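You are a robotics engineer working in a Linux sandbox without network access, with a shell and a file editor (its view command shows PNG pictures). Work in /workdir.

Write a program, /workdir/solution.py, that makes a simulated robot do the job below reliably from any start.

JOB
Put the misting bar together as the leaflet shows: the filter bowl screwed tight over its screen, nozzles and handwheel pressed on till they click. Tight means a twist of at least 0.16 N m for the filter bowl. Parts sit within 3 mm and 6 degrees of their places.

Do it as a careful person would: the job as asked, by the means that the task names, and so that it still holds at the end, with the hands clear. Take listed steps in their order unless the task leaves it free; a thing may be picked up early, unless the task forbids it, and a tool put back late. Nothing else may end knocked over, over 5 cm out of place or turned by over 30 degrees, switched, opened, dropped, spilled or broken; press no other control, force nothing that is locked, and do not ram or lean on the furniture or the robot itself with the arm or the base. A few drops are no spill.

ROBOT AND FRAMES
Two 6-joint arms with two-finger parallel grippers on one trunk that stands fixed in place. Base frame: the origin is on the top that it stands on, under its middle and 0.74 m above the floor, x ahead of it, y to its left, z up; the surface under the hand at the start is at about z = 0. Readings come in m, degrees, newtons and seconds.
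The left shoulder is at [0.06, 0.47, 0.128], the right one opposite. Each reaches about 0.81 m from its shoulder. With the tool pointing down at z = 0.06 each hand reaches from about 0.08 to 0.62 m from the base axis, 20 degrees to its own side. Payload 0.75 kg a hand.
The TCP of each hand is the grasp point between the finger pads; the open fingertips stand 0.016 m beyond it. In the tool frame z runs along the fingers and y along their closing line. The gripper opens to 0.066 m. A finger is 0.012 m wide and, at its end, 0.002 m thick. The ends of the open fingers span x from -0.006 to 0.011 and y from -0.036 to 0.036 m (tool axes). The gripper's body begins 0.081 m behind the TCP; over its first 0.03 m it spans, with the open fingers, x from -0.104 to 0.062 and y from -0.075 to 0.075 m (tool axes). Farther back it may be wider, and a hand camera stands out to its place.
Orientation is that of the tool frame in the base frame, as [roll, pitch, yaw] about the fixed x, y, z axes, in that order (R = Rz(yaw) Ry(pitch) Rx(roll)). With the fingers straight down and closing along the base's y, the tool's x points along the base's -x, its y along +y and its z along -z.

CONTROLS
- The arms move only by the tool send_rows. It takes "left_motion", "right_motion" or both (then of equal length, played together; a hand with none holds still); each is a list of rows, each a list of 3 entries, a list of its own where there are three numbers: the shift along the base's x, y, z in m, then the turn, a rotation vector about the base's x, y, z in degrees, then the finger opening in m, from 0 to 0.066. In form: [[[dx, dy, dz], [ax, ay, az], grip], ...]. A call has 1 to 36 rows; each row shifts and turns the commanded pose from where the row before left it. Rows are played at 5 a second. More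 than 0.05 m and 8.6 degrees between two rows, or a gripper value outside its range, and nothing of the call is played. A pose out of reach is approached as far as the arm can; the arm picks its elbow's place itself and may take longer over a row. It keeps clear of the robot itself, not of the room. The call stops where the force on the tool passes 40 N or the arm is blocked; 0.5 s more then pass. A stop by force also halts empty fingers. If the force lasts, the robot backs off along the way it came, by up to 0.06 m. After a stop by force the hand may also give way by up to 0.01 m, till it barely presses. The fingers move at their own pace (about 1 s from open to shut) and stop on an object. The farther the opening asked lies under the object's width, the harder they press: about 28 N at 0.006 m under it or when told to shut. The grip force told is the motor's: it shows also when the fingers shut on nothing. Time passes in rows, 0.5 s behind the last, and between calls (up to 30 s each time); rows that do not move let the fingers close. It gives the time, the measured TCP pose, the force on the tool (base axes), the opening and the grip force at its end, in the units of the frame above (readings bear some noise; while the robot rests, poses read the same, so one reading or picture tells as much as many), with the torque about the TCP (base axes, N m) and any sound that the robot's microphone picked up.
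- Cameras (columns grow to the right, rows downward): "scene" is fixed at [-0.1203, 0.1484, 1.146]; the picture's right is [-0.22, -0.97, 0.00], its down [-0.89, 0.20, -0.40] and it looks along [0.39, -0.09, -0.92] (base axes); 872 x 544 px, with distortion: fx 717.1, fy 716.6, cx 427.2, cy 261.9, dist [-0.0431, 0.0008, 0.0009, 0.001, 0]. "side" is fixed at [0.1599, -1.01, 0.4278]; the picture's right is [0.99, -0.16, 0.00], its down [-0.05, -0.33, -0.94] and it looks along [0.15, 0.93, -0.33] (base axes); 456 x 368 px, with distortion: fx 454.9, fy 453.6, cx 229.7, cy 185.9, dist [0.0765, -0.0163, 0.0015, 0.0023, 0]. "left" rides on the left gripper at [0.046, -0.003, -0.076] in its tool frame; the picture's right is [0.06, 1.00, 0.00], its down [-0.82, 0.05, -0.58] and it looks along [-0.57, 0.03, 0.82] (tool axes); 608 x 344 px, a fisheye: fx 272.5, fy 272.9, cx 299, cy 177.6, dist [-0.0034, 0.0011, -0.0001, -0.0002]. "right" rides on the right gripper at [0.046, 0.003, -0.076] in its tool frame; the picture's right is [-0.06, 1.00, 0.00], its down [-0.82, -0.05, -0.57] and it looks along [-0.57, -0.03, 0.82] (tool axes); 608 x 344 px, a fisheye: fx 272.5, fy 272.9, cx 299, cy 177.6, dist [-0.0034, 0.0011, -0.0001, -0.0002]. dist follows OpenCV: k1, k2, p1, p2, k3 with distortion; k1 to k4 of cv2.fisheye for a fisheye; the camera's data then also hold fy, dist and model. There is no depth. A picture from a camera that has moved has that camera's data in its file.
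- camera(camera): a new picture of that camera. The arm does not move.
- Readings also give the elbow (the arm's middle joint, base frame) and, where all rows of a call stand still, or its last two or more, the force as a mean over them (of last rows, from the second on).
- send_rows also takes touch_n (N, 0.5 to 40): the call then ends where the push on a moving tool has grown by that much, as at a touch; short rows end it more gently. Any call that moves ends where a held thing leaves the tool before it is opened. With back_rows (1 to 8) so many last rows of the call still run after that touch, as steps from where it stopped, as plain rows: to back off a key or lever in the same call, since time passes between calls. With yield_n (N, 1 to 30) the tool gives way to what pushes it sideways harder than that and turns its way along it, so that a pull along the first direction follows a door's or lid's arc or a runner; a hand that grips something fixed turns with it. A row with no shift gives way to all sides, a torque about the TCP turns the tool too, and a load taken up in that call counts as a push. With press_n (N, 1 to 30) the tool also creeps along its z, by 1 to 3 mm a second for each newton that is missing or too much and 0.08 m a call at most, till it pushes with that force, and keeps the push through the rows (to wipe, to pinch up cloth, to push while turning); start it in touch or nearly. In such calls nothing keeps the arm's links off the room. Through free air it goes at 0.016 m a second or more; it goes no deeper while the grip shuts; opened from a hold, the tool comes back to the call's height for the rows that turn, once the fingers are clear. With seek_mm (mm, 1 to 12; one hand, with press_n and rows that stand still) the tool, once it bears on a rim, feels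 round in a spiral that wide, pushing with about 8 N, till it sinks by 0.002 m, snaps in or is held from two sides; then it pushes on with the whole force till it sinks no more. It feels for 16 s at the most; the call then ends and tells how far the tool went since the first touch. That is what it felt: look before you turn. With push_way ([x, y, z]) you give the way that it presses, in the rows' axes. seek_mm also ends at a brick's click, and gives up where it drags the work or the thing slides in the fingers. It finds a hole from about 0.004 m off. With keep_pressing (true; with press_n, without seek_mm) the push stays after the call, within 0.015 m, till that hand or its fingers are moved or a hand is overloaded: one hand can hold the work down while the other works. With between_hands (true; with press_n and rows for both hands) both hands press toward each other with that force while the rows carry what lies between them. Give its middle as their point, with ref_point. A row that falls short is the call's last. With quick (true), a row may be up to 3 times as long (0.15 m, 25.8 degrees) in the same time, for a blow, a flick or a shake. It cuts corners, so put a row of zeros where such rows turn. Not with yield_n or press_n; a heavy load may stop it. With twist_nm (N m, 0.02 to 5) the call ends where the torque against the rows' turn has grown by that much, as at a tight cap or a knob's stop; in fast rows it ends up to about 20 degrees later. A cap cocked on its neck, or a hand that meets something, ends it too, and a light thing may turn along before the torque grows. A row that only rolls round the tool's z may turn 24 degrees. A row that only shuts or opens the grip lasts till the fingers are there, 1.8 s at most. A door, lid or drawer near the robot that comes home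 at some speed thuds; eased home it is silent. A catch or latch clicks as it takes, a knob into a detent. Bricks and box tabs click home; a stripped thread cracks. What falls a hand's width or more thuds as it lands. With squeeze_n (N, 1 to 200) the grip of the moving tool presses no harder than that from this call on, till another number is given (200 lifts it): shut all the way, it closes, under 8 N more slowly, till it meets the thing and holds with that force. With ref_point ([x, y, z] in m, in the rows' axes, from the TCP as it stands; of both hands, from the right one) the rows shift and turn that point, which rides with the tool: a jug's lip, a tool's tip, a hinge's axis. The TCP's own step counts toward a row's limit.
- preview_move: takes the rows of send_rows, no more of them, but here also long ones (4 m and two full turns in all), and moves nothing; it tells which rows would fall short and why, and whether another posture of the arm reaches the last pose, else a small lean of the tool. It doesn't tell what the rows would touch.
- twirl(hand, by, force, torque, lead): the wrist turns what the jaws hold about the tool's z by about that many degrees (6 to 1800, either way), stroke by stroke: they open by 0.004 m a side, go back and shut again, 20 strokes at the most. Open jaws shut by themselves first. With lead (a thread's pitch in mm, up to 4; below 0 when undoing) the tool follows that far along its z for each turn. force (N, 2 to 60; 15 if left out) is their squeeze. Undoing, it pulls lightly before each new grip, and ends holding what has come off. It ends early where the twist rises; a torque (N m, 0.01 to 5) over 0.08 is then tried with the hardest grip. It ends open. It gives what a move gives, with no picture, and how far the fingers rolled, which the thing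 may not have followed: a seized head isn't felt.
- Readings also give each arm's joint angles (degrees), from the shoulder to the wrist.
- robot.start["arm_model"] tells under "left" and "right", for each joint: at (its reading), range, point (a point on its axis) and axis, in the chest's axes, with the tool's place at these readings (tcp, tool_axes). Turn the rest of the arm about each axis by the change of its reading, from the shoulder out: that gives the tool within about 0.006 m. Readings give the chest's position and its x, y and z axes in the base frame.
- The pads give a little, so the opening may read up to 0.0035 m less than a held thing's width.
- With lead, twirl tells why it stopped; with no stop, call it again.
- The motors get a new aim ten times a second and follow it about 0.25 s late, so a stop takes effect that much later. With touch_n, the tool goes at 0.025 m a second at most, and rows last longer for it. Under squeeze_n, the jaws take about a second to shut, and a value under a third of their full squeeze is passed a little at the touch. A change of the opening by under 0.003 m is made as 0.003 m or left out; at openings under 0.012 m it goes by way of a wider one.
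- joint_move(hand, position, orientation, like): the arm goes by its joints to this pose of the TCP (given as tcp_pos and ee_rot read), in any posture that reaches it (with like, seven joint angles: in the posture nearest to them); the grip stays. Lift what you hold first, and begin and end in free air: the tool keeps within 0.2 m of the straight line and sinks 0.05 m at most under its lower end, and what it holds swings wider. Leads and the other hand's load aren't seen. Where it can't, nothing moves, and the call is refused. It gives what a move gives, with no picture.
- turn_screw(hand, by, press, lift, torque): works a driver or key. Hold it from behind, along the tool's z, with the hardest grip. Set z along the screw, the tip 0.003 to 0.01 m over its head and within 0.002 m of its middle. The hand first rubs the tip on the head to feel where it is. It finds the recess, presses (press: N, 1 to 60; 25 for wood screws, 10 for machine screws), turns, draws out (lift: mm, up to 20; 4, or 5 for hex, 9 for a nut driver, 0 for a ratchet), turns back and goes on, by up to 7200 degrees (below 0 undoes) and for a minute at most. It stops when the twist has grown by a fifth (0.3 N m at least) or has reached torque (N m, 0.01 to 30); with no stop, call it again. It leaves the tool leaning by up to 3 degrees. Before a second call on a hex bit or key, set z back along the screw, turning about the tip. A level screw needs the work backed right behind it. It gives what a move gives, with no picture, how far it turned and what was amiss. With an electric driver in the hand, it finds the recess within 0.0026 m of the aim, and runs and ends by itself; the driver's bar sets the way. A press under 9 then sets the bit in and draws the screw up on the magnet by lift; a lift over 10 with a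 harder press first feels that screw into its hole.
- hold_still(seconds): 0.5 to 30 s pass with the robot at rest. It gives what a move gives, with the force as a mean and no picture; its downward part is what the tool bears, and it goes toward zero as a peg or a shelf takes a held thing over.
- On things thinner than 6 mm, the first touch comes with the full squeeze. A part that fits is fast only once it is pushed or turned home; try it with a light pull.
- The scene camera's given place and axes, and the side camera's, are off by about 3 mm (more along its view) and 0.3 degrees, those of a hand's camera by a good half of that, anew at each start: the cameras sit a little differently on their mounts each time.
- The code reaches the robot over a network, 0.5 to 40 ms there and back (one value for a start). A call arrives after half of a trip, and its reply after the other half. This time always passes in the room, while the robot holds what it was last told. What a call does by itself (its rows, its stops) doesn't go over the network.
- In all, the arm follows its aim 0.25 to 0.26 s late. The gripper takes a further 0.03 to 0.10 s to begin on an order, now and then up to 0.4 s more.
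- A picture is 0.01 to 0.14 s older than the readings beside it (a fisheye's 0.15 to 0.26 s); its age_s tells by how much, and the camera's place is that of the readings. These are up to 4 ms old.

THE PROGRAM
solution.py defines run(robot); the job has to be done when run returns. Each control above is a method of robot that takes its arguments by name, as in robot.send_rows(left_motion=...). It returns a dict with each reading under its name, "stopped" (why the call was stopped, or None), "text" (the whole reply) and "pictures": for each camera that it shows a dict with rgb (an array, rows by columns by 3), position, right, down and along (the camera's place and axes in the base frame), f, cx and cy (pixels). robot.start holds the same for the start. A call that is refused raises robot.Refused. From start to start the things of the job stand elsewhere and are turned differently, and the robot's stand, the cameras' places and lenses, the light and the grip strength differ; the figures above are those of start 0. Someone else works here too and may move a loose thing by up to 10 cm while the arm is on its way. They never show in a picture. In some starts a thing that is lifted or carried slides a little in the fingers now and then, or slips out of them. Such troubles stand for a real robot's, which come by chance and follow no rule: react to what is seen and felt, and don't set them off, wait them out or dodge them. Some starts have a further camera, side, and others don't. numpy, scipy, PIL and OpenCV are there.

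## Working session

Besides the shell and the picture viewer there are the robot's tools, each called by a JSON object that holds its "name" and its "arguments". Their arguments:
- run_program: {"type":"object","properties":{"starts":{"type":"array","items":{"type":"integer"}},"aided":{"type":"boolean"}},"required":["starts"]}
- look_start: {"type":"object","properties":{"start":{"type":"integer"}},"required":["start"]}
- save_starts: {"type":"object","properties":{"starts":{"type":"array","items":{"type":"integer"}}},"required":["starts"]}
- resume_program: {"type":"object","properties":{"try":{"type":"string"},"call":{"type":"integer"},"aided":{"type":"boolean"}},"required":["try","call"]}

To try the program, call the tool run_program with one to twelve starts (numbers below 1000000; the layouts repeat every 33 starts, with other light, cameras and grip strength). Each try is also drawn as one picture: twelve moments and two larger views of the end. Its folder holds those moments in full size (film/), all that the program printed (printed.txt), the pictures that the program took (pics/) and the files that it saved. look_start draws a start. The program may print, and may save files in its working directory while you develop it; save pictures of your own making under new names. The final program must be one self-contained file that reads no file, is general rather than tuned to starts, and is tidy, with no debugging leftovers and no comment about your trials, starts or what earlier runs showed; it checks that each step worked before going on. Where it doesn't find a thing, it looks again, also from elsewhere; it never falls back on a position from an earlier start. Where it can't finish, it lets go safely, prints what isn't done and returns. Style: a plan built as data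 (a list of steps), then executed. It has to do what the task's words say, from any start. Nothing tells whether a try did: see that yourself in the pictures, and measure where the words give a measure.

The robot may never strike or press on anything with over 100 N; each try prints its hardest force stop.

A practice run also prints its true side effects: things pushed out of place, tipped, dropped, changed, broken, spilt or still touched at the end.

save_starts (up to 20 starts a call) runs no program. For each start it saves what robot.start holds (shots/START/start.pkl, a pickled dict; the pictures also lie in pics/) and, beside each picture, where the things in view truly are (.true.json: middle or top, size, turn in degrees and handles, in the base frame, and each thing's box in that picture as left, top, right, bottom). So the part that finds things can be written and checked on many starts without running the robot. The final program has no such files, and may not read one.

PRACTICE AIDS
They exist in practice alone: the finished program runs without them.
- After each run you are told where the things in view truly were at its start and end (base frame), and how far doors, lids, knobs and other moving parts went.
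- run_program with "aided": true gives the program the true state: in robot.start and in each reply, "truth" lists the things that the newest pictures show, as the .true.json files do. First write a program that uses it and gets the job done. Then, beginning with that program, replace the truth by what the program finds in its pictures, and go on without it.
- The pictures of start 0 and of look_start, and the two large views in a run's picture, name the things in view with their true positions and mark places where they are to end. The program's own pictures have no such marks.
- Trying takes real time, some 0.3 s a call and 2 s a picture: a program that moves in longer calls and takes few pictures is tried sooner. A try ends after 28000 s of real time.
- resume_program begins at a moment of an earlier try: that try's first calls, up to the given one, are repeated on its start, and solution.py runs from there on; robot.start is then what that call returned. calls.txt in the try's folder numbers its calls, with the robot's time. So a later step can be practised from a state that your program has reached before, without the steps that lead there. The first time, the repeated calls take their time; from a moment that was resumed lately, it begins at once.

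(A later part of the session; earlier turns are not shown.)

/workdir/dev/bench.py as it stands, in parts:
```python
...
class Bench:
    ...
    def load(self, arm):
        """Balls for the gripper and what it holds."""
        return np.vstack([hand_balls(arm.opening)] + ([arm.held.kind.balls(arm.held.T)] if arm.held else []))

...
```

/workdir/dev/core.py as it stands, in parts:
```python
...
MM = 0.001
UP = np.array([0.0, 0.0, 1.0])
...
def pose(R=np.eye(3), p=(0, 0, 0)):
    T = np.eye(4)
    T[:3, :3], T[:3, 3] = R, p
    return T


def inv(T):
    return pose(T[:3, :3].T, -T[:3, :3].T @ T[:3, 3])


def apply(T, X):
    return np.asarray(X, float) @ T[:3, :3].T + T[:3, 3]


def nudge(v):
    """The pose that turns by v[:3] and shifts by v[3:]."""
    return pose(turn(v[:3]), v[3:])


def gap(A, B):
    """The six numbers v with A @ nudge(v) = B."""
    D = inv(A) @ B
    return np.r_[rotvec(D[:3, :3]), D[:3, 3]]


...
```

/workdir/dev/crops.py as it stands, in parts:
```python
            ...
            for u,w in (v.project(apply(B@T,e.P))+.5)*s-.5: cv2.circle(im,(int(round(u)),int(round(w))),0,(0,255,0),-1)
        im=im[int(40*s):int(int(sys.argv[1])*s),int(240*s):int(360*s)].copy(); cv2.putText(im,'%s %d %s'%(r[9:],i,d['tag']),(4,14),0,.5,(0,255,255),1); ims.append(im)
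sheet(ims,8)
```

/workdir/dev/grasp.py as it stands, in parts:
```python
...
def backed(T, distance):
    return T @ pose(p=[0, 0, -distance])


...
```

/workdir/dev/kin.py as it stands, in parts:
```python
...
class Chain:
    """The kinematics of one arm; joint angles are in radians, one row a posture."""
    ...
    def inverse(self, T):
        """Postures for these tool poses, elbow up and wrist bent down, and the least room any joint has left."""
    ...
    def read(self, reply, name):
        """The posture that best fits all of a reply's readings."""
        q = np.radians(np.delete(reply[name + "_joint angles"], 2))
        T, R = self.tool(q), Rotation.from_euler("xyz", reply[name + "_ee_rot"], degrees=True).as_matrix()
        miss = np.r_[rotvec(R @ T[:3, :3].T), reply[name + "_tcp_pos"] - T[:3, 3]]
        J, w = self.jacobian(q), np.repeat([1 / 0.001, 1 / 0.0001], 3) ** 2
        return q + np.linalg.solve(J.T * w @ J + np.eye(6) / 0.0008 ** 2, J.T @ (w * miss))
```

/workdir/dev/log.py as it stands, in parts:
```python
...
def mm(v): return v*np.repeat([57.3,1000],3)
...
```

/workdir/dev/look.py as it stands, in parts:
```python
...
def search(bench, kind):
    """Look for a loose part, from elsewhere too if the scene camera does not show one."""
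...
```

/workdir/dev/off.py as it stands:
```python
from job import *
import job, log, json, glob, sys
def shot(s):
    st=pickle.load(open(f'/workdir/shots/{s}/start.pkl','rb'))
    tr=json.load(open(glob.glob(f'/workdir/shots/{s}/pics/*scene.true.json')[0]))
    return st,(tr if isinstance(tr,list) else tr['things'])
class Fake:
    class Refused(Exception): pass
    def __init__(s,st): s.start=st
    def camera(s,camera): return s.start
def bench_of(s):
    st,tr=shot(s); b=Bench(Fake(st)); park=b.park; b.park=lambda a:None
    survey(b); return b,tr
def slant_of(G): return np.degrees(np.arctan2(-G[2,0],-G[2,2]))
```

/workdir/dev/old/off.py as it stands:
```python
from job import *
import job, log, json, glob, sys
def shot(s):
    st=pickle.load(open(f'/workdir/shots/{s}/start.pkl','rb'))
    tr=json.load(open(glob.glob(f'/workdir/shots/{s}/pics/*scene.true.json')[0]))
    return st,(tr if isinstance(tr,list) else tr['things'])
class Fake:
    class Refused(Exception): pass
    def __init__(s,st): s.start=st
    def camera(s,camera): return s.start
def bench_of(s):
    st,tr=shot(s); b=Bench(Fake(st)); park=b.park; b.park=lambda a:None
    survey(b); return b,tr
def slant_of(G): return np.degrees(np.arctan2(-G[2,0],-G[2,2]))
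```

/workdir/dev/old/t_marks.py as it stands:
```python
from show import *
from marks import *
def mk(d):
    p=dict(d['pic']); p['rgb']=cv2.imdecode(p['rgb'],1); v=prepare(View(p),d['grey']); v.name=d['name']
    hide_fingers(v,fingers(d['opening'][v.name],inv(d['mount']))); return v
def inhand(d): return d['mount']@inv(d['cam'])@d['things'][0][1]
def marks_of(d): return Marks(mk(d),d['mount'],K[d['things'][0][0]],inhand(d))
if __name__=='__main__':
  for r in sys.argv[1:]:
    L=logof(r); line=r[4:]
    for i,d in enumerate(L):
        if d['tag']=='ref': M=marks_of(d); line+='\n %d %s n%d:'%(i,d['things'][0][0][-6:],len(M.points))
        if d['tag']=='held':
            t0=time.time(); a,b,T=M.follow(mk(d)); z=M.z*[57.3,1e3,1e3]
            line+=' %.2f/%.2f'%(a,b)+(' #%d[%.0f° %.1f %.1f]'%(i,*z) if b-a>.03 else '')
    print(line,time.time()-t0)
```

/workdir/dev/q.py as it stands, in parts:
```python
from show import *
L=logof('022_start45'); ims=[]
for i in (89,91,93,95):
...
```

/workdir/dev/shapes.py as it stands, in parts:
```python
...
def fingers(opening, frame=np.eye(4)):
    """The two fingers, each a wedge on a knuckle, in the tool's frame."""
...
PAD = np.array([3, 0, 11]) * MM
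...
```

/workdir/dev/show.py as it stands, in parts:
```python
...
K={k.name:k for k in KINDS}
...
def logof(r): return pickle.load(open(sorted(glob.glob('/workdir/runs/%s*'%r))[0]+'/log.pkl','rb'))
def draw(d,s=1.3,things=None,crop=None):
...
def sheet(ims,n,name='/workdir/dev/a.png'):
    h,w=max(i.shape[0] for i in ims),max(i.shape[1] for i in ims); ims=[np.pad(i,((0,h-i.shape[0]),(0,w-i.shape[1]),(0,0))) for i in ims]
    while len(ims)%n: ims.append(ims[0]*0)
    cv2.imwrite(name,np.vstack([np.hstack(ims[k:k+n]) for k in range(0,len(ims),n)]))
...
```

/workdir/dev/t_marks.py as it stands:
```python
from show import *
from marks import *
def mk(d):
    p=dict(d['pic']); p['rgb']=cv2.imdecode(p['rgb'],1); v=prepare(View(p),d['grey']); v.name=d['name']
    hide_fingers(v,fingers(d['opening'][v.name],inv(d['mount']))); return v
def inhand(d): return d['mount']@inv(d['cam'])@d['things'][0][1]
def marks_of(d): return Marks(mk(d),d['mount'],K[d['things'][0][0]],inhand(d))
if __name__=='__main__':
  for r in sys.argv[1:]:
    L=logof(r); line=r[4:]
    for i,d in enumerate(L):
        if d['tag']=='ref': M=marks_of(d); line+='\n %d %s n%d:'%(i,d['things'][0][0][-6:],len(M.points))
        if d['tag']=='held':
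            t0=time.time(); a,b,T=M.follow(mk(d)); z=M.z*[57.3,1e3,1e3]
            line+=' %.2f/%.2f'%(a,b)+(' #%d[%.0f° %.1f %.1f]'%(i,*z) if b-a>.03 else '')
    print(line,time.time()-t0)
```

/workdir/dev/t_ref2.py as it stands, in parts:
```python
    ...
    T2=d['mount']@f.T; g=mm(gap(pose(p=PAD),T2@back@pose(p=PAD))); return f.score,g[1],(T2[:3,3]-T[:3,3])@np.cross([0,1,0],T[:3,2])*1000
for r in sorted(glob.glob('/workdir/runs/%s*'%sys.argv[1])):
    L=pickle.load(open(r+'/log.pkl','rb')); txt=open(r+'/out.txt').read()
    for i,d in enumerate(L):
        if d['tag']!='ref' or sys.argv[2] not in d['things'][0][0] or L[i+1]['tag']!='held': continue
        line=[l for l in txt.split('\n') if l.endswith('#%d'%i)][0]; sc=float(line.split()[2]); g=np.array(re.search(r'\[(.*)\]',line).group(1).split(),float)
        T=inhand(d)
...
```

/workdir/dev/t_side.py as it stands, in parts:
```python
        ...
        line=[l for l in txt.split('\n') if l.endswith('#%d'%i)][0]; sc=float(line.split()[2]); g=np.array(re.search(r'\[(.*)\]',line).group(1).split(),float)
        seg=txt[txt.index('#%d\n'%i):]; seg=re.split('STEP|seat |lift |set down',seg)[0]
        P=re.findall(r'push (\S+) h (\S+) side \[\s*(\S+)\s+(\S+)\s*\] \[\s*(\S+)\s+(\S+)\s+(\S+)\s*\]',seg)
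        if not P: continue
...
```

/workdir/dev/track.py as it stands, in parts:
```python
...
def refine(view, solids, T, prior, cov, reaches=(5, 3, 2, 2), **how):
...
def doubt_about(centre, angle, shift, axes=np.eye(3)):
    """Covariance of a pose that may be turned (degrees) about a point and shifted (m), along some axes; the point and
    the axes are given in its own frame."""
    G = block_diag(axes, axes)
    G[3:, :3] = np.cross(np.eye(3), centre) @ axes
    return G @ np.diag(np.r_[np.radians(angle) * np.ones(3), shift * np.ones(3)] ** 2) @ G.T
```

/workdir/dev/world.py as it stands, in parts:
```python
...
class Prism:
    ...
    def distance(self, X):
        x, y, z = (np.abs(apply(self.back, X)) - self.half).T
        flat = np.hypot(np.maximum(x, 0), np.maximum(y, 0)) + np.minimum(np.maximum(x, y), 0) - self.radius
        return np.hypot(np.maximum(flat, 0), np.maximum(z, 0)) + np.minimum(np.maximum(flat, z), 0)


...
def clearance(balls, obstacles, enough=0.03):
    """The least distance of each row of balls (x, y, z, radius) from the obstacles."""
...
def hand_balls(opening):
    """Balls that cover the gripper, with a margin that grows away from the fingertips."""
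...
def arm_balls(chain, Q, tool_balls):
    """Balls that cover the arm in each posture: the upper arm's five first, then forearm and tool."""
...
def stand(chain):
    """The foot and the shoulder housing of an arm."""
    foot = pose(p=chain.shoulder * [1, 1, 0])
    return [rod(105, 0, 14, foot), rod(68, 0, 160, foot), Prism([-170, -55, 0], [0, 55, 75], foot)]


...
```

```bash
cd /workdir/dev && export OMP_NUM_THREADS=1 OPENBLAS_NUM_THREADS=1 && cat > t_ref3.py <<'E'
from t_marks import *
import re
def fit(d,T,T0,ang,sh,reaches):
    v=d['v']; back=inv(T); k=K[d['things'][0][0]]; tool=d['cam']@inv(d['mount'])
    cov=doubt_about(apply(back,PAD),ang,np.array(sh)*MM,back[:3,:3])
    f=refine(v,k.solids,inv(d['mount'])@T,inv(d['mount'])@T,cov,reaches=reaches,up=(tool@T)[2,:3],others=fingers(d['opening'][v.name],back))
    T2=d['mount']@f.T; g=mm(gap(pose(p=PAD),T2@inv(T0)@pose(p=PAD))); return f.score,g[1],(T2[:3,3]-T0[:3,3])@np.cross([0,1,0],T0[:3,2])*1000,T2
N=([.5,1.5,1],[.7,.3,.7],(3,2,2)); W=([.5,3,1],[1.2,.3,1.5],(6,4,3,2,2))
for r in sorted(glob.glob('/workdir/runs/%s*'%sys.argv[1])):
    L=pickle.load(open(r+'/log.pkl','rb')); txt=open(r+'/out.txt').read()
    for i,d in enumerate(L):
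        if d['tag']!='ref' or sys.argv[2] not in d['things'][0][0] or L[i+1]['tag']!='held': continue
        line=[l for l in txt.split('\n') if l.endswith('#%d'%i)][0]; sc=float(line.split()[2]); g=np.array(re.search(r'\[(.*)\]',line).group(1).split(),float)
        hl=[l for l in txt.split('\n') if l.endswith('#%d'%(i+1))][0]
        if 'SLID' in hl or 'LOST' in hl: continue
        T=inhand(d); used=T
        if sc>.45: T=inv(pose(p=PAD)@nudge(g/np.repeat([57.3,1000],3))@pose(p=-PAD))@T
        G=inv(T); e=L[i+1]; d['v']=mk(d); e['v']=mk(e)
        c=[fit(d,T,T,*N),fit(d,T,T,*W),fit(e,T,T,*N),fit(e,T,T,*W)]
        seg=txt[txt.index('#%d\n'%i):]; seg=re.split('STEP|seat |lift |set down',seg)[0]
        P=np.array(re.findall(r'push (\S+) h (\S+) side \[\s*(\S+)\s+(\S+)\s*\] \[\s*(\S+)\s+(\S+)\s+(\S+)\s*\]',seg),float)
        tool=e['cam']@inv(e['mount']); lat=np.cross([0,1,0],T[:3,2]); w=(tool[:3,:3]@lat)[:2]
        true=(used[:3,3]-T[:3,3])@lat*1000-(P[-1,2:4]@w if len(P) else np.nan)
        if np.ptp([x[2] for x in c]+[0])>float(sys.argv[3]):
            both=[[fit(p,x[3],T,*N) for p in (d,e)] for x in c]
            print(r[-7:],i,'sl%4.0f true %4.1f'%(np.degrees(np.arctan2(-G[2,0],-G[2,2])),true),' | '.join('%.2f+%.2f %4.1f° %4.1f'%(b[0][0],b[1][0],x[1],x[2]) for x,b in zip(c,both)))
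E
python3 t_ref3.py 022 nozzle 1.0; echo; python3 t_ref3.py 022 riser 1.0;  echo; python3 t_ref3.py 022 wheel 1.0; echo; python3 t_ref3.py 022 filter 1.0
```

```text
_start3 81 sl -60 true  0.1 0.96+0.63  1.3°  0.7 | 0.96+0.64  1.6°  0.8 | 0.96+0.64  1.3°  1.0 | 0.97+0.64  1.6°  1.1
start37 86 sl  75 true -4.5 0.73+0.60  1.2° -2.1 | 0.75+0.58  2.7° -4.3 | 0.70+0.62 -0.0° -1.3 | 0.68+0.61  0.7° -1.6
start37 100 sl -75 true  2.0 0.84+0.69  1.1°  1.1 | 0.84+0.69  1.3°  1.1 | 0.84+0.66  0.2°  0.8 | 0.84+0.67  0.3°  0.9
start37 107 sl -90 true  0.9 0.67+0.47 -1.2°  1.1 | 0.67+0.48 -2.6°  1.6 | 0.67+0.48 -2.2°  0.7 | 0.67+0.49 -2.8°  0.6
start38 88 sl -60 true -0.1 0.86+0.60  1.0°  0.6 | 0.86+0.60  1.4°  0.7 | 0.88+0.61  1.8°  0.9 | 0.88+0.61  2.3°  1.1
start41 91 sl -45 true  1.1 0.83+0.74  0.1°  0.7 | 0.87+0.77  1.4°  1.0 | 0.85+0.75  0.2°  0.8 | 0.87+0.77  1.3°  1.1
start45 92 sl -45 true -3.6 0.56+0.56  1.8° -0.9 | 0.75+0.60  7.2° -3.4 | 0.47+0.69  0.7° -0.3 | 0.47+0.67  0.8° -0.3
start52 117 sl -30 true  1.0 0.85+0.98 -2.9°  1.6 | 0.87+0.95 -3.2°  1.7 | 0.79+0.95  0.3°  0.7 | 0.82+0.95  0.6°  0.7
start59 84 sl -60 true  1.0 0.78+0.63  0.8°  0.8 | 0.79+0.63  1.0°  0.9 | 0.79+0.63  1.4°  0.9 | 0.79+0.63  1.6°  1.0
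start59 98 sl  75 true  0.8 0.83+0.58 -1.1° -0.1 | 0.83+0.56 -1.3° -0.1 | 0.82+0.60 -2.5°  1.9 | 0.81+0.60 -2.4°  2.3

_start3 42 sl  -0 true  1.7 0.36+0.49 -0.3°  0.0 | 0.44+0.51 -2.5°  2.4 | 0.30+0.57  0.7° -0.5 | 0.34+0.59  0.4° -0.2
_start3 56 sl   0 true -0.7 0.38+0.49 -0.1° -0.1 | 0.53+0.47 -3.0°  1.9 | 0.39+0.50 -0.1°  0.1 | 0.38+0.48  0.3°  0.0
_start3 63 sl   0 true  1.4 0.36+0.49  0.5° -0.4 | 0.47+0.39 -2.8°  2.0 | 0.32+0.50 -0.0°  0.0 | 0.30+0.51  0.6° -0.1
start34 57 sl   0 true  1.3 0.32+0.54 -0.2° -0.0 | 0.49+0.51 -4.1°  1.7 | 0.32+0.55  0.3° -0.3 | 0.29+0.51  1.1° -0.5
start34 64 sl  -0 true  1.9 0.30+0.47 -0.2°  0.5 | 0.50+0.44 -3.6°  2.3 | 0.31+0.47 -0.5°  0.6 | 0.31+0.47 -0.5°  0.7
start34 78 sl   0 true  0.8 0.31+0.45  0.7° -0.9 | 0.51+0.41 -3.5°  1.1 | 0.30+0.45  0.8° -0.9 | 0.30+0.47  1.0° -0.7
start37 65 sl  -0 true -0.1 0.37+0.37 -0.2°  0.6 | 0.50+0.29 -3.5°  2.6 | 0.40+0.35  0.2°  0.1 | 0.35+0.44  0.9° -0.2
start37 72 sl   0 true -0.3 0.30+0.39 -0.2°  0.5 | 0.35+0.27 -2.6°  2.9 | 0.25+0.44  0.8° -0.8 | 0.35+0.51  2.5° -0.9
start38 40 sl   0 true  1.8 0.38+0.55  0.2° -0.2 | 0.53+0.52 -3.3°  1.8 | 0.37+0.55  0.4° -0.2 | 0.34+0.52  1.0° -0.3
start38 47 sl   0 true -0.6 0.33+0.37  0.5° -0.3 | 0.42+0.28 -2.9°  2.0 | 0.35+0.40  0.1°  0.0 | 0.35+0.40  0.3° -0.0
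start38 63 sl   0 true -0.0 0.37+0.44 -0.3°  0.3 | 0.50+0.44 -2.5°  1.3 | 0.34+0.43  0.1°  0.1 | 0.33+0.42  0.4°  0.1
start41 43 sl  -0 true  1.9 0.32+0.43 -0.4°  0.6 | 0.56+0.50 -3.8°  1.5 | 0.39+0.50  0.4° -0.1 | 0.39+0.49  0.6° -0.2
start41 68 sl  -0 true -0.8 0.44+0.55  0.2° -0.3 | 0.46+0.53 -0.6° -0.1 | 0.44+0.54  0.5° -0.6 | 0.39+0.57  2.0° -1.1
start41 77 sl   0 true -0.5 0.29+0.38 -1.3°  1.4 | 0.32+0.37 -3.2°  1.4 | 0.28+0.40  0.6° -0.2 | 0.30+0.44  1.5° -0.6
start45 49 sl  -4 true -0.4 0.35+0.56  0.7° -0.7 | 0.49+0.56 -0.2° -0.7 | 0.32+0.47  0.1°  0.1 | 0.36+0.55  0.6° -1.8
start45 67 sl  -0 true  2.5 0.34+0.45 -0.0° -0.2 | 0.52+0.29 -2.5°  2.5 | 0.24+0.55  1.2° -0.7 | 0.29+0.62  2.9° -1.5
start45 78 sl  -2 true  1.0 0.46+0.39  0.0° -0.3 | 0.60+0.39 -2.6°  1.0 | 0.45+0.40  0.0° -0.4 | 0.52+0.44 -0.8° -0.3
start52 55 sl   0 true  0.6 0.39+0.51 -0.2° -0.1 | 0.53+0.49 -3.9°  1.8 | 0.39+0.63  0.9° -0.8 | 0.40+0.62  0.7° -0.8
start52 96 sl  -0 true  0.3 0.40+0.46  0.1° -0.2 | 0.63+0.40 -4.2°  1.5 | 0.42+0.41  1.0° -0.8 | 0.42+0.45  1.1° -0.9
start59 42 sl  -0 true -0.4 0.35+0.53 -0.1°  0.0 | 0.41+0.37 -2.7°  2.4 | 0.33+0.53  0.7° -0.4 | 0.34+0.55  1.6° -0.7
start65 47 sl   0 true -0.9 0.32+0.58  0.1° -0.6 | 0.39+0.50 -3.3°  1.8 | 0.31+0.60  0.7° -1.0 | 0.31+0.60  0.2° -0.9
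start65 54 sl   0 true  0.7 0.45+0.46  0.5° -0.8 | 0.55+0.30 -2.9°  1.6 | 0.40+0.39  0.5° -1.2 | 0.37+0.44 -0.0° -1.8
start65 61 sl  -0 true  0.7 0.36+0.55  0.6° -1.1 | 0.48+0.53 -2.8°  1.6 | 0.36+0.61  1.1° -1.1 | 0.36+0.51  0.4° -0.7
start65 68 sl   0 true  0.8 0.36+0.51  0.1° -0.8 | 0.57+0.49 -3.9°  1.0 | 0.36+0.54  0.1° -0.7 | 0.30+0.57  2.3° -1.8

start34 20 sl   0 true -0.5 0.62+0.61  0.2° -0.5 | 0.61+0.60  0.7° -0.9 | 0.61+0.61 -0.1° -0.4 | 0.61+0.61  0.9° -1.3
start52 23 sl   0 true  0.1 0.66+0.55  0.8° -0.7 | 0.67+0.55  1.2° -0.9 | 0.65+0.55  0.9° -0.6 | 0.66+0.55  1.6° -1.0

_start3 23 sl  -0 true -1.1 0.60+0.54  0.3° -0.3 | 0.60+0.54  0.4° -0.4 | 0.60+0.54  0.8° -0.9 | 0.60+0.54  0.9° -1.0
start41 23 sl  -0 true -1.1 0.53+0.41 -0.3° -0.8 | 0.53+0.42 -0.4° -1.0 | 0.52+0.41 -1.0° -0.1 | 0.47+0.44  2.0° -3.6
start45 23 sl  -0 true  0.8 0.48+0.43 -0.1°  0.5 | 0.48+0.43 -0.0°  0.6 | 0.48+0.44  0.5°  0.0 | 0.43+0.43  2.0° -1.6
```

```bash
cd /workdir/dev && export OMP_NUM_THREADS=1 OPENBLAS_NUM_THREADS=1 && cat > t_v.py <<'E'
from show import *
ims=[]
for r,ii in (('022_start37',(85,86,87)),('022_start45',(91,92,93))):
    L=logof(r)
    for i in ii:
        im=draw(L[i],4,crop=250); cv2.putText(im,'%s %d %s'%(r,i,L[i]['tag']),(4,18),0,.6,(0,255,255),2); ims.append(im)
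sheet(ims,3)
E
python3 t_v.py; grep -B6 -A22 "#86$" ../runs/022_start37/out.txt | cut -c1-150; grep -B6 -A22 "#92$" ../runs/022_start45/out.txt | cut -c1-150
```

```text
 708   stock right #84
 708       nozzle [ 462.5 -315.    18. ] tilt 90 head 1 sc 0.65
 708   grasp nozzle [ 462.5 -315.    18. ] tilt 90 head 1 sc 0.65 right 2.24 slant 75 38.0
 713     pre nozzle [ 462.9 -314.5   17.7] tilt 86 head -0 sc 0.65 0.49 [ 0.34  0.53 -0.31] #85
 717     at grasp miss [ 0.98 -1.36  2.37] F [-0.97 -0.75  8.19] open 38.1 0.2
 719     shut miss [ 1.97 -3.23  2.25] F [-0.09 -1.8   6.94] open 18.7 30.2
 719     ref 0.75 [ 0.01  2.64 -0.03  0.15 -0.09 -4.27] #86
 721   seating right 2.2
 737     held 326 0.62 0.74 [-3.2   0.4  -1.55]  #87
 737     pipe right 0.61 98 [0.01 0.01 0.4  0.97 1.96 0.72] #88
 743     lined up miss [-0.17  0.34 -1.22] F [0.52 0.33 0.88] open 18.7 29.8
 744       push 0 h 9.09 side [-0.36  0.27] [ 0.4 -0.7  2.7] open 18.7
 745       push 0 h 8.83 side [-0.41  0.24] [0.2 0.4 2.4] open 18.7
 746       push 7.0 h 7.61 side [-0.17  0.12] [ 0.6 -0.9  7.2] open 18.7
 748       push 14.0 h 5.91 side [-1.12  1.02] [ 0.3  1.3 12.9] open 18.7
 749       push 21.0 h 4.51 side [-1.18  1.24] [ 0.  -1.  20.4] open 18.7
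 750     heard: snap
 750       push 26.0 h 0.4 side [-1.05  1.64] [ 0.   0.1 24. ] open 18.7
 757     pipe right 0.51 338 [ 0.07 -0.06  0.12  0.24  0.15  0.31] #89
 757     seat nozzle 1 0.62 [ 0.8  -0.91  0.   -1.28 -0.16  0.33] #90
 757 STEP press nozzle 2 on 0 (real 836 s)
 766   stock right #91
 766       nozzle [ 132.1 -345.9    9.7] tilt 90 head -112 sc 0.79
 766   grasp nozzle [ 132.1 -345.9    9.7] tilt 90 head -112 sc 0.79 right 2.75 slant -90 38.0
 769     pre nozzle [ 132.3 -346.1    9.1] tilt 90 head -112 sc 0.79 0.76 [ 0.3  -0.19 -0.6 ] #92
 774     at grasp miss [ 0.99 -0.97 -1.04] F [-0.05  0.44  0.58] open 37.8 0.1
 776     shut miss [ 1.49 -1.94 -1.61] F [0.64 0.06 0.87] open 18.7 30.2
 776     ref 0.81 [-0.01  0.36 -0.02 -0.11 -0.12 -0.44] #93
 778   seating right 1.89
 733   stock right #90
 733       nozzle [ 367.2 -162.6    9.6] tilt 90 head 107 sc 0.87
 733   grasp nozzle [ 367.2 -162.6    9.6] tilt 90 head 107 sc 0.87 right 1.38 slant -45 38.0
 743     pre nozzle [ 365.6 -161.5    9.4] tilt 89 head 107 sc 0.87 0.87 [-1.55  1.09 -0.28] #91
 748     at grasp miss [-1.09  0.59 -0.34] F [ 1.11  2.78 -0.79] open 38.0 0.1
 749     shut miss [-0.42 -0.16 -0.61] F [ 0.82  1.86 -0.27] open 19.0 33.4
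 749     ref 0.72 [ 0.2   8.41  0.86  1.59 -0.08  1.94] #92
 751   seating right 0.9
 760     held 235 0.93 0.94 [ 0.08  0.06 -0.16]  #93
 760     pipe right 0.51 232 [-0.22  0.    0.14 -1.22 -0.13  0.18] #94
 764     lined up miss [-0.33  0.09 -0.19] F [ 0.28 -0.18  1.23] open 19.0 33.1
 766       push 0 h 11.32 side [-1.09  1.5 ] [-0.7 -0.7  4.7] open 19.0
 767       push 0 h 11.32 side [-1.09  1.5 ] [-0.5 -0.5  4.2] open 19.0
 768       push 7.0 h 11.1 side [-1.51  1.08] [-0.4 -1.4  7.6] open 19.0
 769       push 14.0 h 10.97 side [-1.64  1.71] [-0.7  0.  12.8] open 19.0
 771       push 21.0 h 2.74 side [0.18 0.75] [-0.1 -0.3 14.7] open 18.6
 772       push 21.0 h -0.23 side [0.39 0.86] [ 1.6 -1.2 20.2] open 18.6
 774       push 26.0 h -4.85 side [0.37 1.26] [ 1.3  0.9 21.7] open 18.6
 776     held 235 0.04 0.65 [  5.97 -13.19  -4.01] SLID #95
 777     lift 3 miss [-0.65  0.12  1.  ] F [ 1.12  0.62 -1.55] open 18.6 33.1
 778     lift 6 miss [-0.77  0.11  0.79] F [ 0.61  0.03 -0.98] open 18.6 33.5
 779     lift 9 miss [-1.04 -0.26  0.29] F [ 0.44  1.28 -1.65] open 18.6 33.1
 781     lift 12 miss [-0.74  0.14 -0.12] F [ 0.22  0.17 -1.4 ] open 18.6 33.5
 782   set down nozzle [  60. -160.   15.] tilt 0 head 0 sc 1.00
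 791     held 235 -0.09 0.18 [11.59 -5.95 -0.27] LOST #96
 794 TROUBLE stopped in row 3 (right hand): the force on the tool passed its limit at 40 N (the readings are from after the stop); the commanded pose 
 794 STEP press nozzle 2 on 1 (real 894 s)
 802     pipe scene 0.64 456 [ 0.01 -0.03 -0.18  0.69 -0.6  -0.02] #97
 802   stock scene #98
```

View /workdir/dev/a.png

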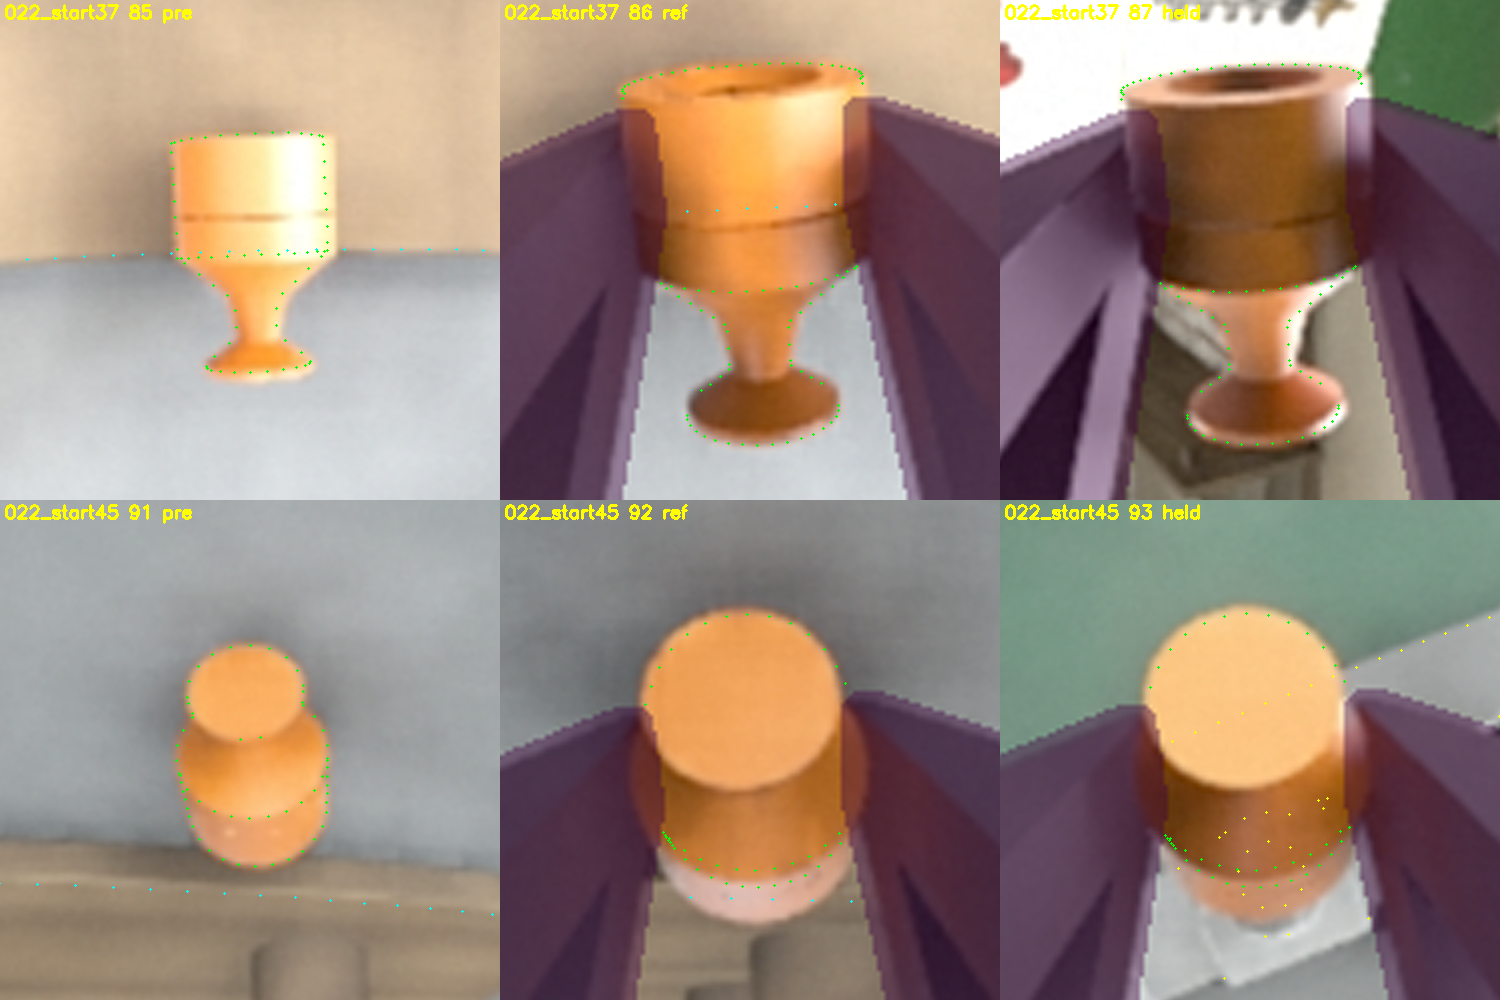

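```bash
cd /workdir/dev && awk '/STEP press nozzle 1 on 0/,0' ../runs/022_start34/out.txt | grep -v "push \|pipe \|lined" | cut -c1-170 | head -90; grep -n "nozzle \[" ../runs/022_start34/out.txt | head -30 | cut -c1-100
```

```text
 685 STEP press nozzle 1 on 0 (real 758 s)
 689   stock right #83
 689       nozzle [ 489.3 -211.9    9.7] tilt 95 head -51 sc 0.87
 689       nozzle [ 401.8 -144.4   10. ] tilt 89 head 112 sc 0.86
 689       nozzle [ 450.2 -248.6   11.5] tilt 119 head -29 sc 0.11
 689   grasp nozzle [ 401.8 -144.4   10. ] tilt 89 head 112 sc 0.86 right 1.65 slant -60 38.0
 698     pre nozzle [ 402.2 -143.7   11.6] tilt 90 head 112 sc 0.86 0.89 [0.43 0.66 1.61] #84
 703     at grasp miss [-0.89  0.47 -0.45] F [0.01 0.42 0.93] open 38.0 0.1
 704     shut miss [-0.71  0.27 -0.45] F [0.13 0.41 0.98] open 19.2 33.1
 704     ref 0.95 [ 0.07  1.02  0.5   0.64  0.02 -0.49] #85
 706   seating right 1.26
 718     held 303 0.86 0.87 [-0.32 -0.25  0.29]  #86
 732     heard: snap
 740     seat nozzle 1 0.7 [ 0.07  0.22 -0.   -0.36  0.61  1.91] #90
 740 STEP press nozzle 2 on 0 (real 826 s)
 747   stock right #91
 747       nozzle [ 489.3 -212.6   10.2] tilt 89 head -52 sc 0.87
 747 TROUBLE the nozzle cannot be reached
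 747 STEP press nozzle 2 on 1 (real 835 s)
 752   stock scene #93
 752       nozzle [ 214.  -415.8    9.9] tilt 90 head -63 sc 0.76
 752       nozzle [ 243.7 -268.4   20.4] tilt 112 head -115 sc 0.75
 757   stock right #94
 757       nozzle [ 211.7 -416.4    9.7] tilt 91 head -63 sc 0.88
 757   grasp nozzle [ 211.7 -416.4    9.7] tilt 91 head -63 sc 0.88 right 2.94 slant -90 38.0
 765     pre nozzle [ 211.1 -415.5    8.6] tilt 93 head -63 sc 0.88 0.8 [-0.55  0.96 -1.09] #95
 769     right hand out of reach, approached as far as the arm can: row 1 (row 1: the arm would meet the robot's body; short by 0.004 m and 0.0 degrees)
 769     at grasp miss [ 0.57 -0.48 13.33] F [-0.4  0.6  0.4] open 37.6 0.0
 769     shut miss [ 0.57 -0.48 13.33] F [-0.4  0.6  0.4] open 37.6 0.0
 771 TROUBLE the fingers did not get round the nozzle as they should
 771 STEP press nozzle 2 on 2 (real 855 s)
 781   stock scene #97
 781       nozzle [ 214.4 -416.2    9.9] tilt 90 head -66 sc 0.75
 781       nozzle [ 243.7 -268.3   20.3] tilt 113 head -114 sc 0.75
 786   stock right #98
 786       nozzle [ 241.5 -268.9   19.6] tilt 94 head -124 sc 0.73
 786   grasp nozzle [ 241.5 -268.9   19.6] tilt 94 head -124 sc 0.73 right 1.79 slant -75 38.0
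 791     pre nozzle [ 241.4 -268.4   17.6] tilt 92 head -123 sc 0.73 0.62 [-0.04  0.47 -2.08] #99
 800     at grasp miss [ 0.46 -1.73  2.46] F [-0.07  0.38  1.02] open 37.6 0.0
 801     shut miss [-0.04 -1.16  1.42] F [0.37 0.15 3.79] open 18.8 32.6
 801     ref 0.61 [ 0.02  1.71  0.11  0.2  -0.12  0.15] #100
 803   seating right 2.19
 815     held 336 0.65 0.7 [ 0.58 -0.46  1.01]  #101
 827     heard: snap
 834     seat nozzle 2 0.77 [-0.91  1.78 -0.    0.12  0.17 -0.36] #104
 834 STEP press nozzle 3 on 0 (real 928 s)
 847   stock right #105
 847       nozzle [ 488.6 -211.8    9.5] tilt 89 head -53 sc 0.88
 847 TROUBLE the nozzle cannot be reached
 847 STEP press nozzle 3 on 1 (real 936 s)
 853   stock scene #107
 853       nozzle [ 213.8 -415.5    9.9] tilt 90 head -65 sc 0.77
 862   stock right #108
 862       nozzle [ 210.5 -415.     9.4] tilt 92 head -65 sc 0.81
 862   grasp nozzle [ 210.5 -415.     9.4] tilt 92 head -65 sc 0.81 right 3.57 slant 110 38.0
 878     pre nozzle [ 211.6 -415.9    9.8] tilt 93 head -64 sc 0.81 0.82 [ 1.06 -0.83  0.44] #109
 889     at grasp miss [-0.55  0.28  1.62] F [-0.2   0.58  0.91] open 37.6 0.1
 890     shut miss [-0.62  0.21  1.47] F [0.18 0.86 0.54] open 19.2 32.5
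 890     ref 0.85 [-0.05  0.82 -0.63  0.07 -0.07  0.13] #110
 892   seating right 3.19
 903     held 399 0.66 0.68 [-0.94 -0.13  0.25]  #111
 917     heard: snap
 922     seat nozzle 3 0.49 [-2.03  0.7   0.   -0.51  0.41  0.15] #116
 922 STEP press nozzle 4 on 0 (real 1005 s)
 935   stock right #117
 935       nozzle [ 489.2 -212.     9.9] tilt 91 head -52 sc 0.84
 935 TROUBLE the nozzle cannot be reached
 935 STEP press nozzle 4 on 1 (real 1013 s)
 942   stock scene #119
 949   stock right #120
 949       nozzle [ 489.1 -212.1   10. ] tilt 91 head -53 sc 0.89
 949 TROUBLE the nozzle cannot be reached
 949 STEP press nozzle 4 on 2 (real 1025 s)
 955   stock scene #122
 963   stock right #123
 963       nozzle [ 489.4 -211.7    9.7] tilt 89 head -52 sc 0.89
 963 TROUBLE the nozzle cannot be reached
 963 STEP press nozzle 4 on 3 (real 1036 s)
 969   stock scene #125
 978   stock right #126
 978       nozzle [ 489.2 -211.4    9.6] tilt 95 head -51 sc 0.85
 978 TROUBLE the nozzle cannot be reached
 978 STEP press nozzle 4 on 4 (real 1048 s)
 986   stock scene #128
 991   stock right #129
 991       nozzle [ 489.5 -212.3   10.1] tilt 90 head -53 sc 0.89
 991 TROUBLE the nozzle cannot be reached
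 991 STEP press nozzle 4 on 5 (real 1059 s)
 996   stock scene #131
1004   stock right #132
11:   7       nozzle [ 449.9 -247.1   12.2] tilt 119 head -29 sc 0.86
12:   7       nozzle [ 209.9 -413.6    9.9] tilt 90 head -64 sc 0.75
13:   7       nozzle [ 402.  -143.9    9.9] tilt 90 head 113 sc 0.73
14:   7       nozzle [ 241.3 -265.6   18.6] tilt 114 head -114 sc 0.73
39:  68       nozzle [ 449.9 -248.    11.8] tilt 120 head -30 sc 0.86
40:  68       nozzle [ 211.1 -416.3    9.9] tilt 90 head -63 sc 0.75
41:  68       nozzle [ 241.3 -268.1   18.2] tilt 114 head -114 sc 0.74
42:  68       nozzle [ 401.  -144.9    9.9] tilt 90 head 113 sc 0.72
60:  97       nozzle [ 450.  -247.9   11.9] tilt 120 head -29 sc 0.86
61:  97       nozzle [ 401.4 -145.     9.9] tilt 90 head 112 sc 0.74
62:  97       nozzle [ 211.5 -417.     9.9] tilt 90 head -66 sc 0.73
63:  97       nozzle [ 241.3 -268.1   18.2] tilt 114 head -114 sc 0.45
125: 235       nozzle [ 450.2 -248.6   11.5] tilt 119 head -29 sc 0.86
126: 235       nozzle [ 211.6 -417.1    9.9] tilt 90 head -63 sc 0.74
127: 235       nozzle [ 401.4 -145.5    9.9] tilt 90 head 112 sc 0.73
128: 235       nozzle [ 241.3 -268.1   18.2] tilt 114 head -114 sc 0.27
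203: 516       nozzle [ 450.2 -248.6   11.5] tilt 119 head -29 sc 0.52
229: 575       nozzle [ 486.6 -212.7    9.8] tilt 90 head -54 sc 0.84
230: 575       nozzle [ 399.9 -146.1    9.7] tilt 89 head 113 sc 0.82
231: 575       nozzle [ 450.2 -248.6   11.5] tilt 119 head -29 sc 0.31
259: 634       nozzle [ 484.6 -213.7    9.9] tilt 91 head -56 sc 0.80
260: 634       nozzle [ 450.2 -248.6   11.5] tilt 119 head -29 sc 0.19
285: 689       nozzle [ 489.3 -211.9    9.7] tilt 95 head -51 sc 0.87
286: 689       nozzle [ 401.8 -144.4   10. ] tilt 89 head 112 sc 0.86
287: 689       nozzle [ 450.2 -248.6   11.5] tilt 119 head -29 sc 0.11
288: 689   grasp nozzle [ 401.8 -144.4   10. ] tilt 89 head 112 sc 0.86 right 1.65 slant -60 38.0
289: 698     pre nozzle [ 402.2 -143.7   11.6] tilt 90 head 112 sc 0.86 0.89 [0.43 0.66 1.61] #84
310: 747       nozzle [ 489.3 -212.6   10.2] tilt 89 head -52 sc 0.87
315: 752       nozzle [ 214.  -415.8    9.9] tilt 90 head -63 sc 0.76
316: 752       nozzle [ 243.7 -268.4   20.4] tilt 112 head -115 sc 0.75
```

```bash
cd /workdir/dev && export OMP_NUM_THREADS=1 OPENBLAS_NUM_THREADS=1 && python3 show.py 022_start34 91,119,120,129; ls ../runs/022_start34/ ../runs/022_start34/film | head -30
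```

```text
../runs/022_start34/:
calls.txt
film
film.png
log.pkl
out.txt
pics
printed.txt
solution.py

../runs/022_start34/film:
00_0s.png
01_51s.png
02_92s.png
03_147s.png
04_207s.png
05_315s.png
06_468s.png
07_686s.png
08_781s.png
09_943s.png
10_986s.png
11_1040s.png
```

View /workdir/dev/a.png

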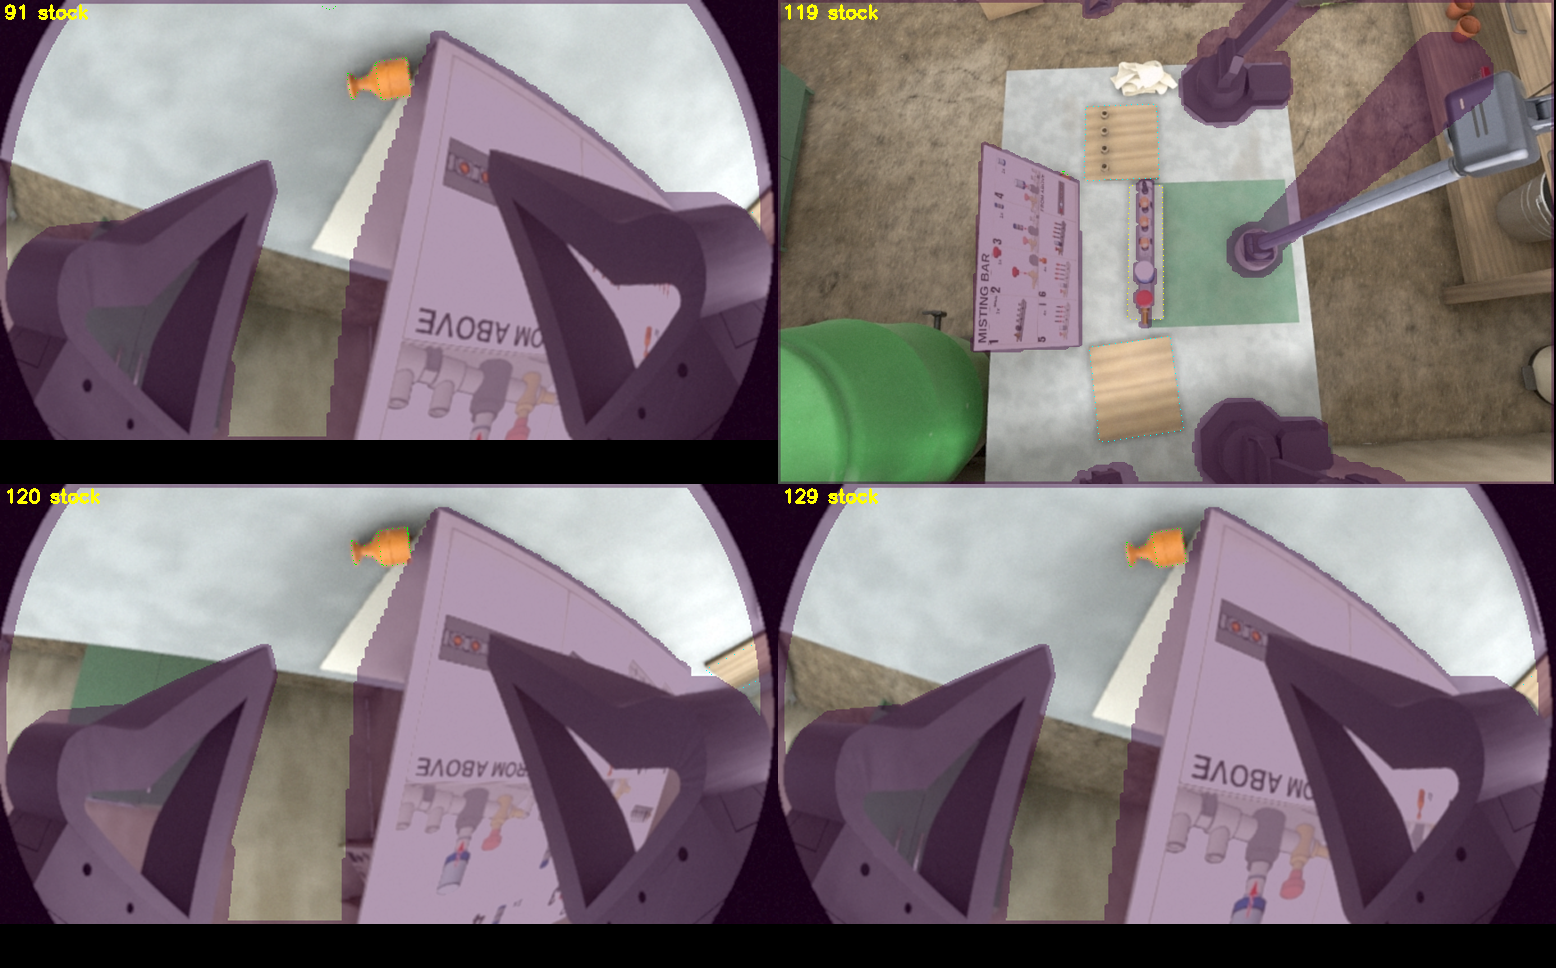

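```bash
cd /workdir/dev && export OMP_NUM_THREADS=1 OPENBLAS_NUM_THREADS=1 && grep -h "short by\|out of reach" ../runs/02*/out.txt ../runs/019*/out.txt | cut -c1-200 | head; cat > t_own.py <<'E'
from show import *
from off import shot
st,_=shot(1); ch=Chain(st,'right')
for r,i in (('022_start34',95),('022_start34',109),('022_start37',92)):
    d=logof(r)[i]; tool=d['cam']@inv(d['mount']); P=d['things'][0][1]; G=inv(P)@tool
    adv=(apply(inv(tool),apply(P,UP*.0085))-PAD)[2]
    for back in (0,.004,.013,.03):
        T=backed(tool,-adv+back); Q=ch.inverse(T)[0]; body=arm_balls(ch,Q,hand_balls(.038))
        print(r,i,back,T[:3,3].round(3),np.degrees(Q[0]).round(0),[(clearance(body[:,9:],[s],.2)*1000).round() for s in stand(ch)], [int(np.argmin(s.distance(body[0,9:,:3])-body[0,9:,3]))+9 for s in stand(ch)], (np.linalg.norm(body[:, 13:29, None, :3] - body[:, None, :9, :3], axis=3) - body[:, 13:29, None, 3] - 0.03).min().round(3))
print(ch.shoulder)
E
python3 t_own.py; grep -n "stand\b" ../start0/pics/*.json | head -3; python3 - <<'E'
import pickle
for s in (0,1,2,3,4,5): 
    st=pickle.load(open(f'/workdir/shots/{s}/start.pkl','rb')); print(st['arm_model']['right']['point'][1], st['chest position'])
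E
```

```text
 769     right hand out of reach, approached as far as the arm can: row 1 (row 1: the arm would meet the robot's body; short by 0.004 m and 0.0 degrees)
022_start34 95 0 [ 0.21 -0.41  0.02] [ 22. -21. 156.   1.  46. -96.] [array([25.]), array([11.]), array([76.])] [114, 17, 17] 0.12
022_start34 95 0.004 [ 0.21 -0.41  0.02] [ 22. -22. 155.   1.  47. -96.] [array([27.]), array([11.]), array([78.])] [114, 17, 17] 0.12
022_start34 95 0.013 [ 0.21 -0.41  0.03] [ 22. -24. 154.   1.  50. -96.] [array([31.]), array([11.]), array([83.])] [108, 17, 17] 0.119
022_start34 95 0.03 [ 0.21 -0.41  0.05] [ 22. -27. 152.   1.  55. -96.] [array([39.]), array([11.]), array([93.])] [96, 17, 17] 0.116
022_start34 109 0 [ 0.21 -0.41  0.02] [ 42. -18. 155. -22.  51. 123.] [array([24.]), array([10.]), array([66.])] [61, 13, 18] 0.118
022_start34 109 0.004 [ 0.21 -0.41  0.03] [ 42. -19. 155. -22.  52. 122.] [array([25.]), array([10.]), array([67.])] [61, 13, 18] 0.118
022_start34 109 0.013 [ 0.21 -0.41  0.04] [ 43. -21. 154. -21.  55. 122.] [array([30.]), array([10.]), array([71.])] [55, 13, 18] 0.117
022_start34 109 0.03 [ 0.21 -0.41  0.05] [ 45. -24. 152. -19.  60. 121.] [array([38.]), array([11.]), array([80.])] [43, 13, 18] 0.114
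022_start37 92 0 [ 0.14 -0.34  0.02] [ 60. -24. 157.  -0.  46.  -8.] [array([33.]), array([15.]), array([52.])] [117, 25, 25] 0.12
022_start37 92 0.004 [ 0.14 -0.34  0.02] [ 60. -25. 157.  -0.  47.  -8.] [array([34.]), array([15.]), array([53.])] [111, 25, 25] 0.12
022_start37 92 0.013 [ 0.14 -0.34  0.03] [ 60. -27. 156.  -0.  50.  -8.] [array([36.]), array([15.]), array([58.])] [106, 25, 25] 0.118
022_start37 92 0.03 [ 0.14 -0.34  0.05] [ 60. -30. 154.  -0.  55.  -8.] [array([41.]), array([14.]), array([69.])] [100, 25, 25] 0.116
[ 0.06 -0.47  0.13]
[0.06, -0.47, 0.0] [0.0, 0.0002, 0.128]
[0.06, -0.47, 0.0] [0.0002, -0.0001, 0.1279]
[0.06, -0.47, 0.0] [-0.0001, 0.0001, 0.1279]
[0.06, -0.47, 0.0] [-0.0, -0.0001, 0.128]
[0.06, -0.47, 0.0] [0.0001, 0.0, 0.1281]
[0.06, -0.47, 0.0] [0.0001, 0.0, 0.1281]grep: ../runs/019*/out.txt: No such file or directory
```

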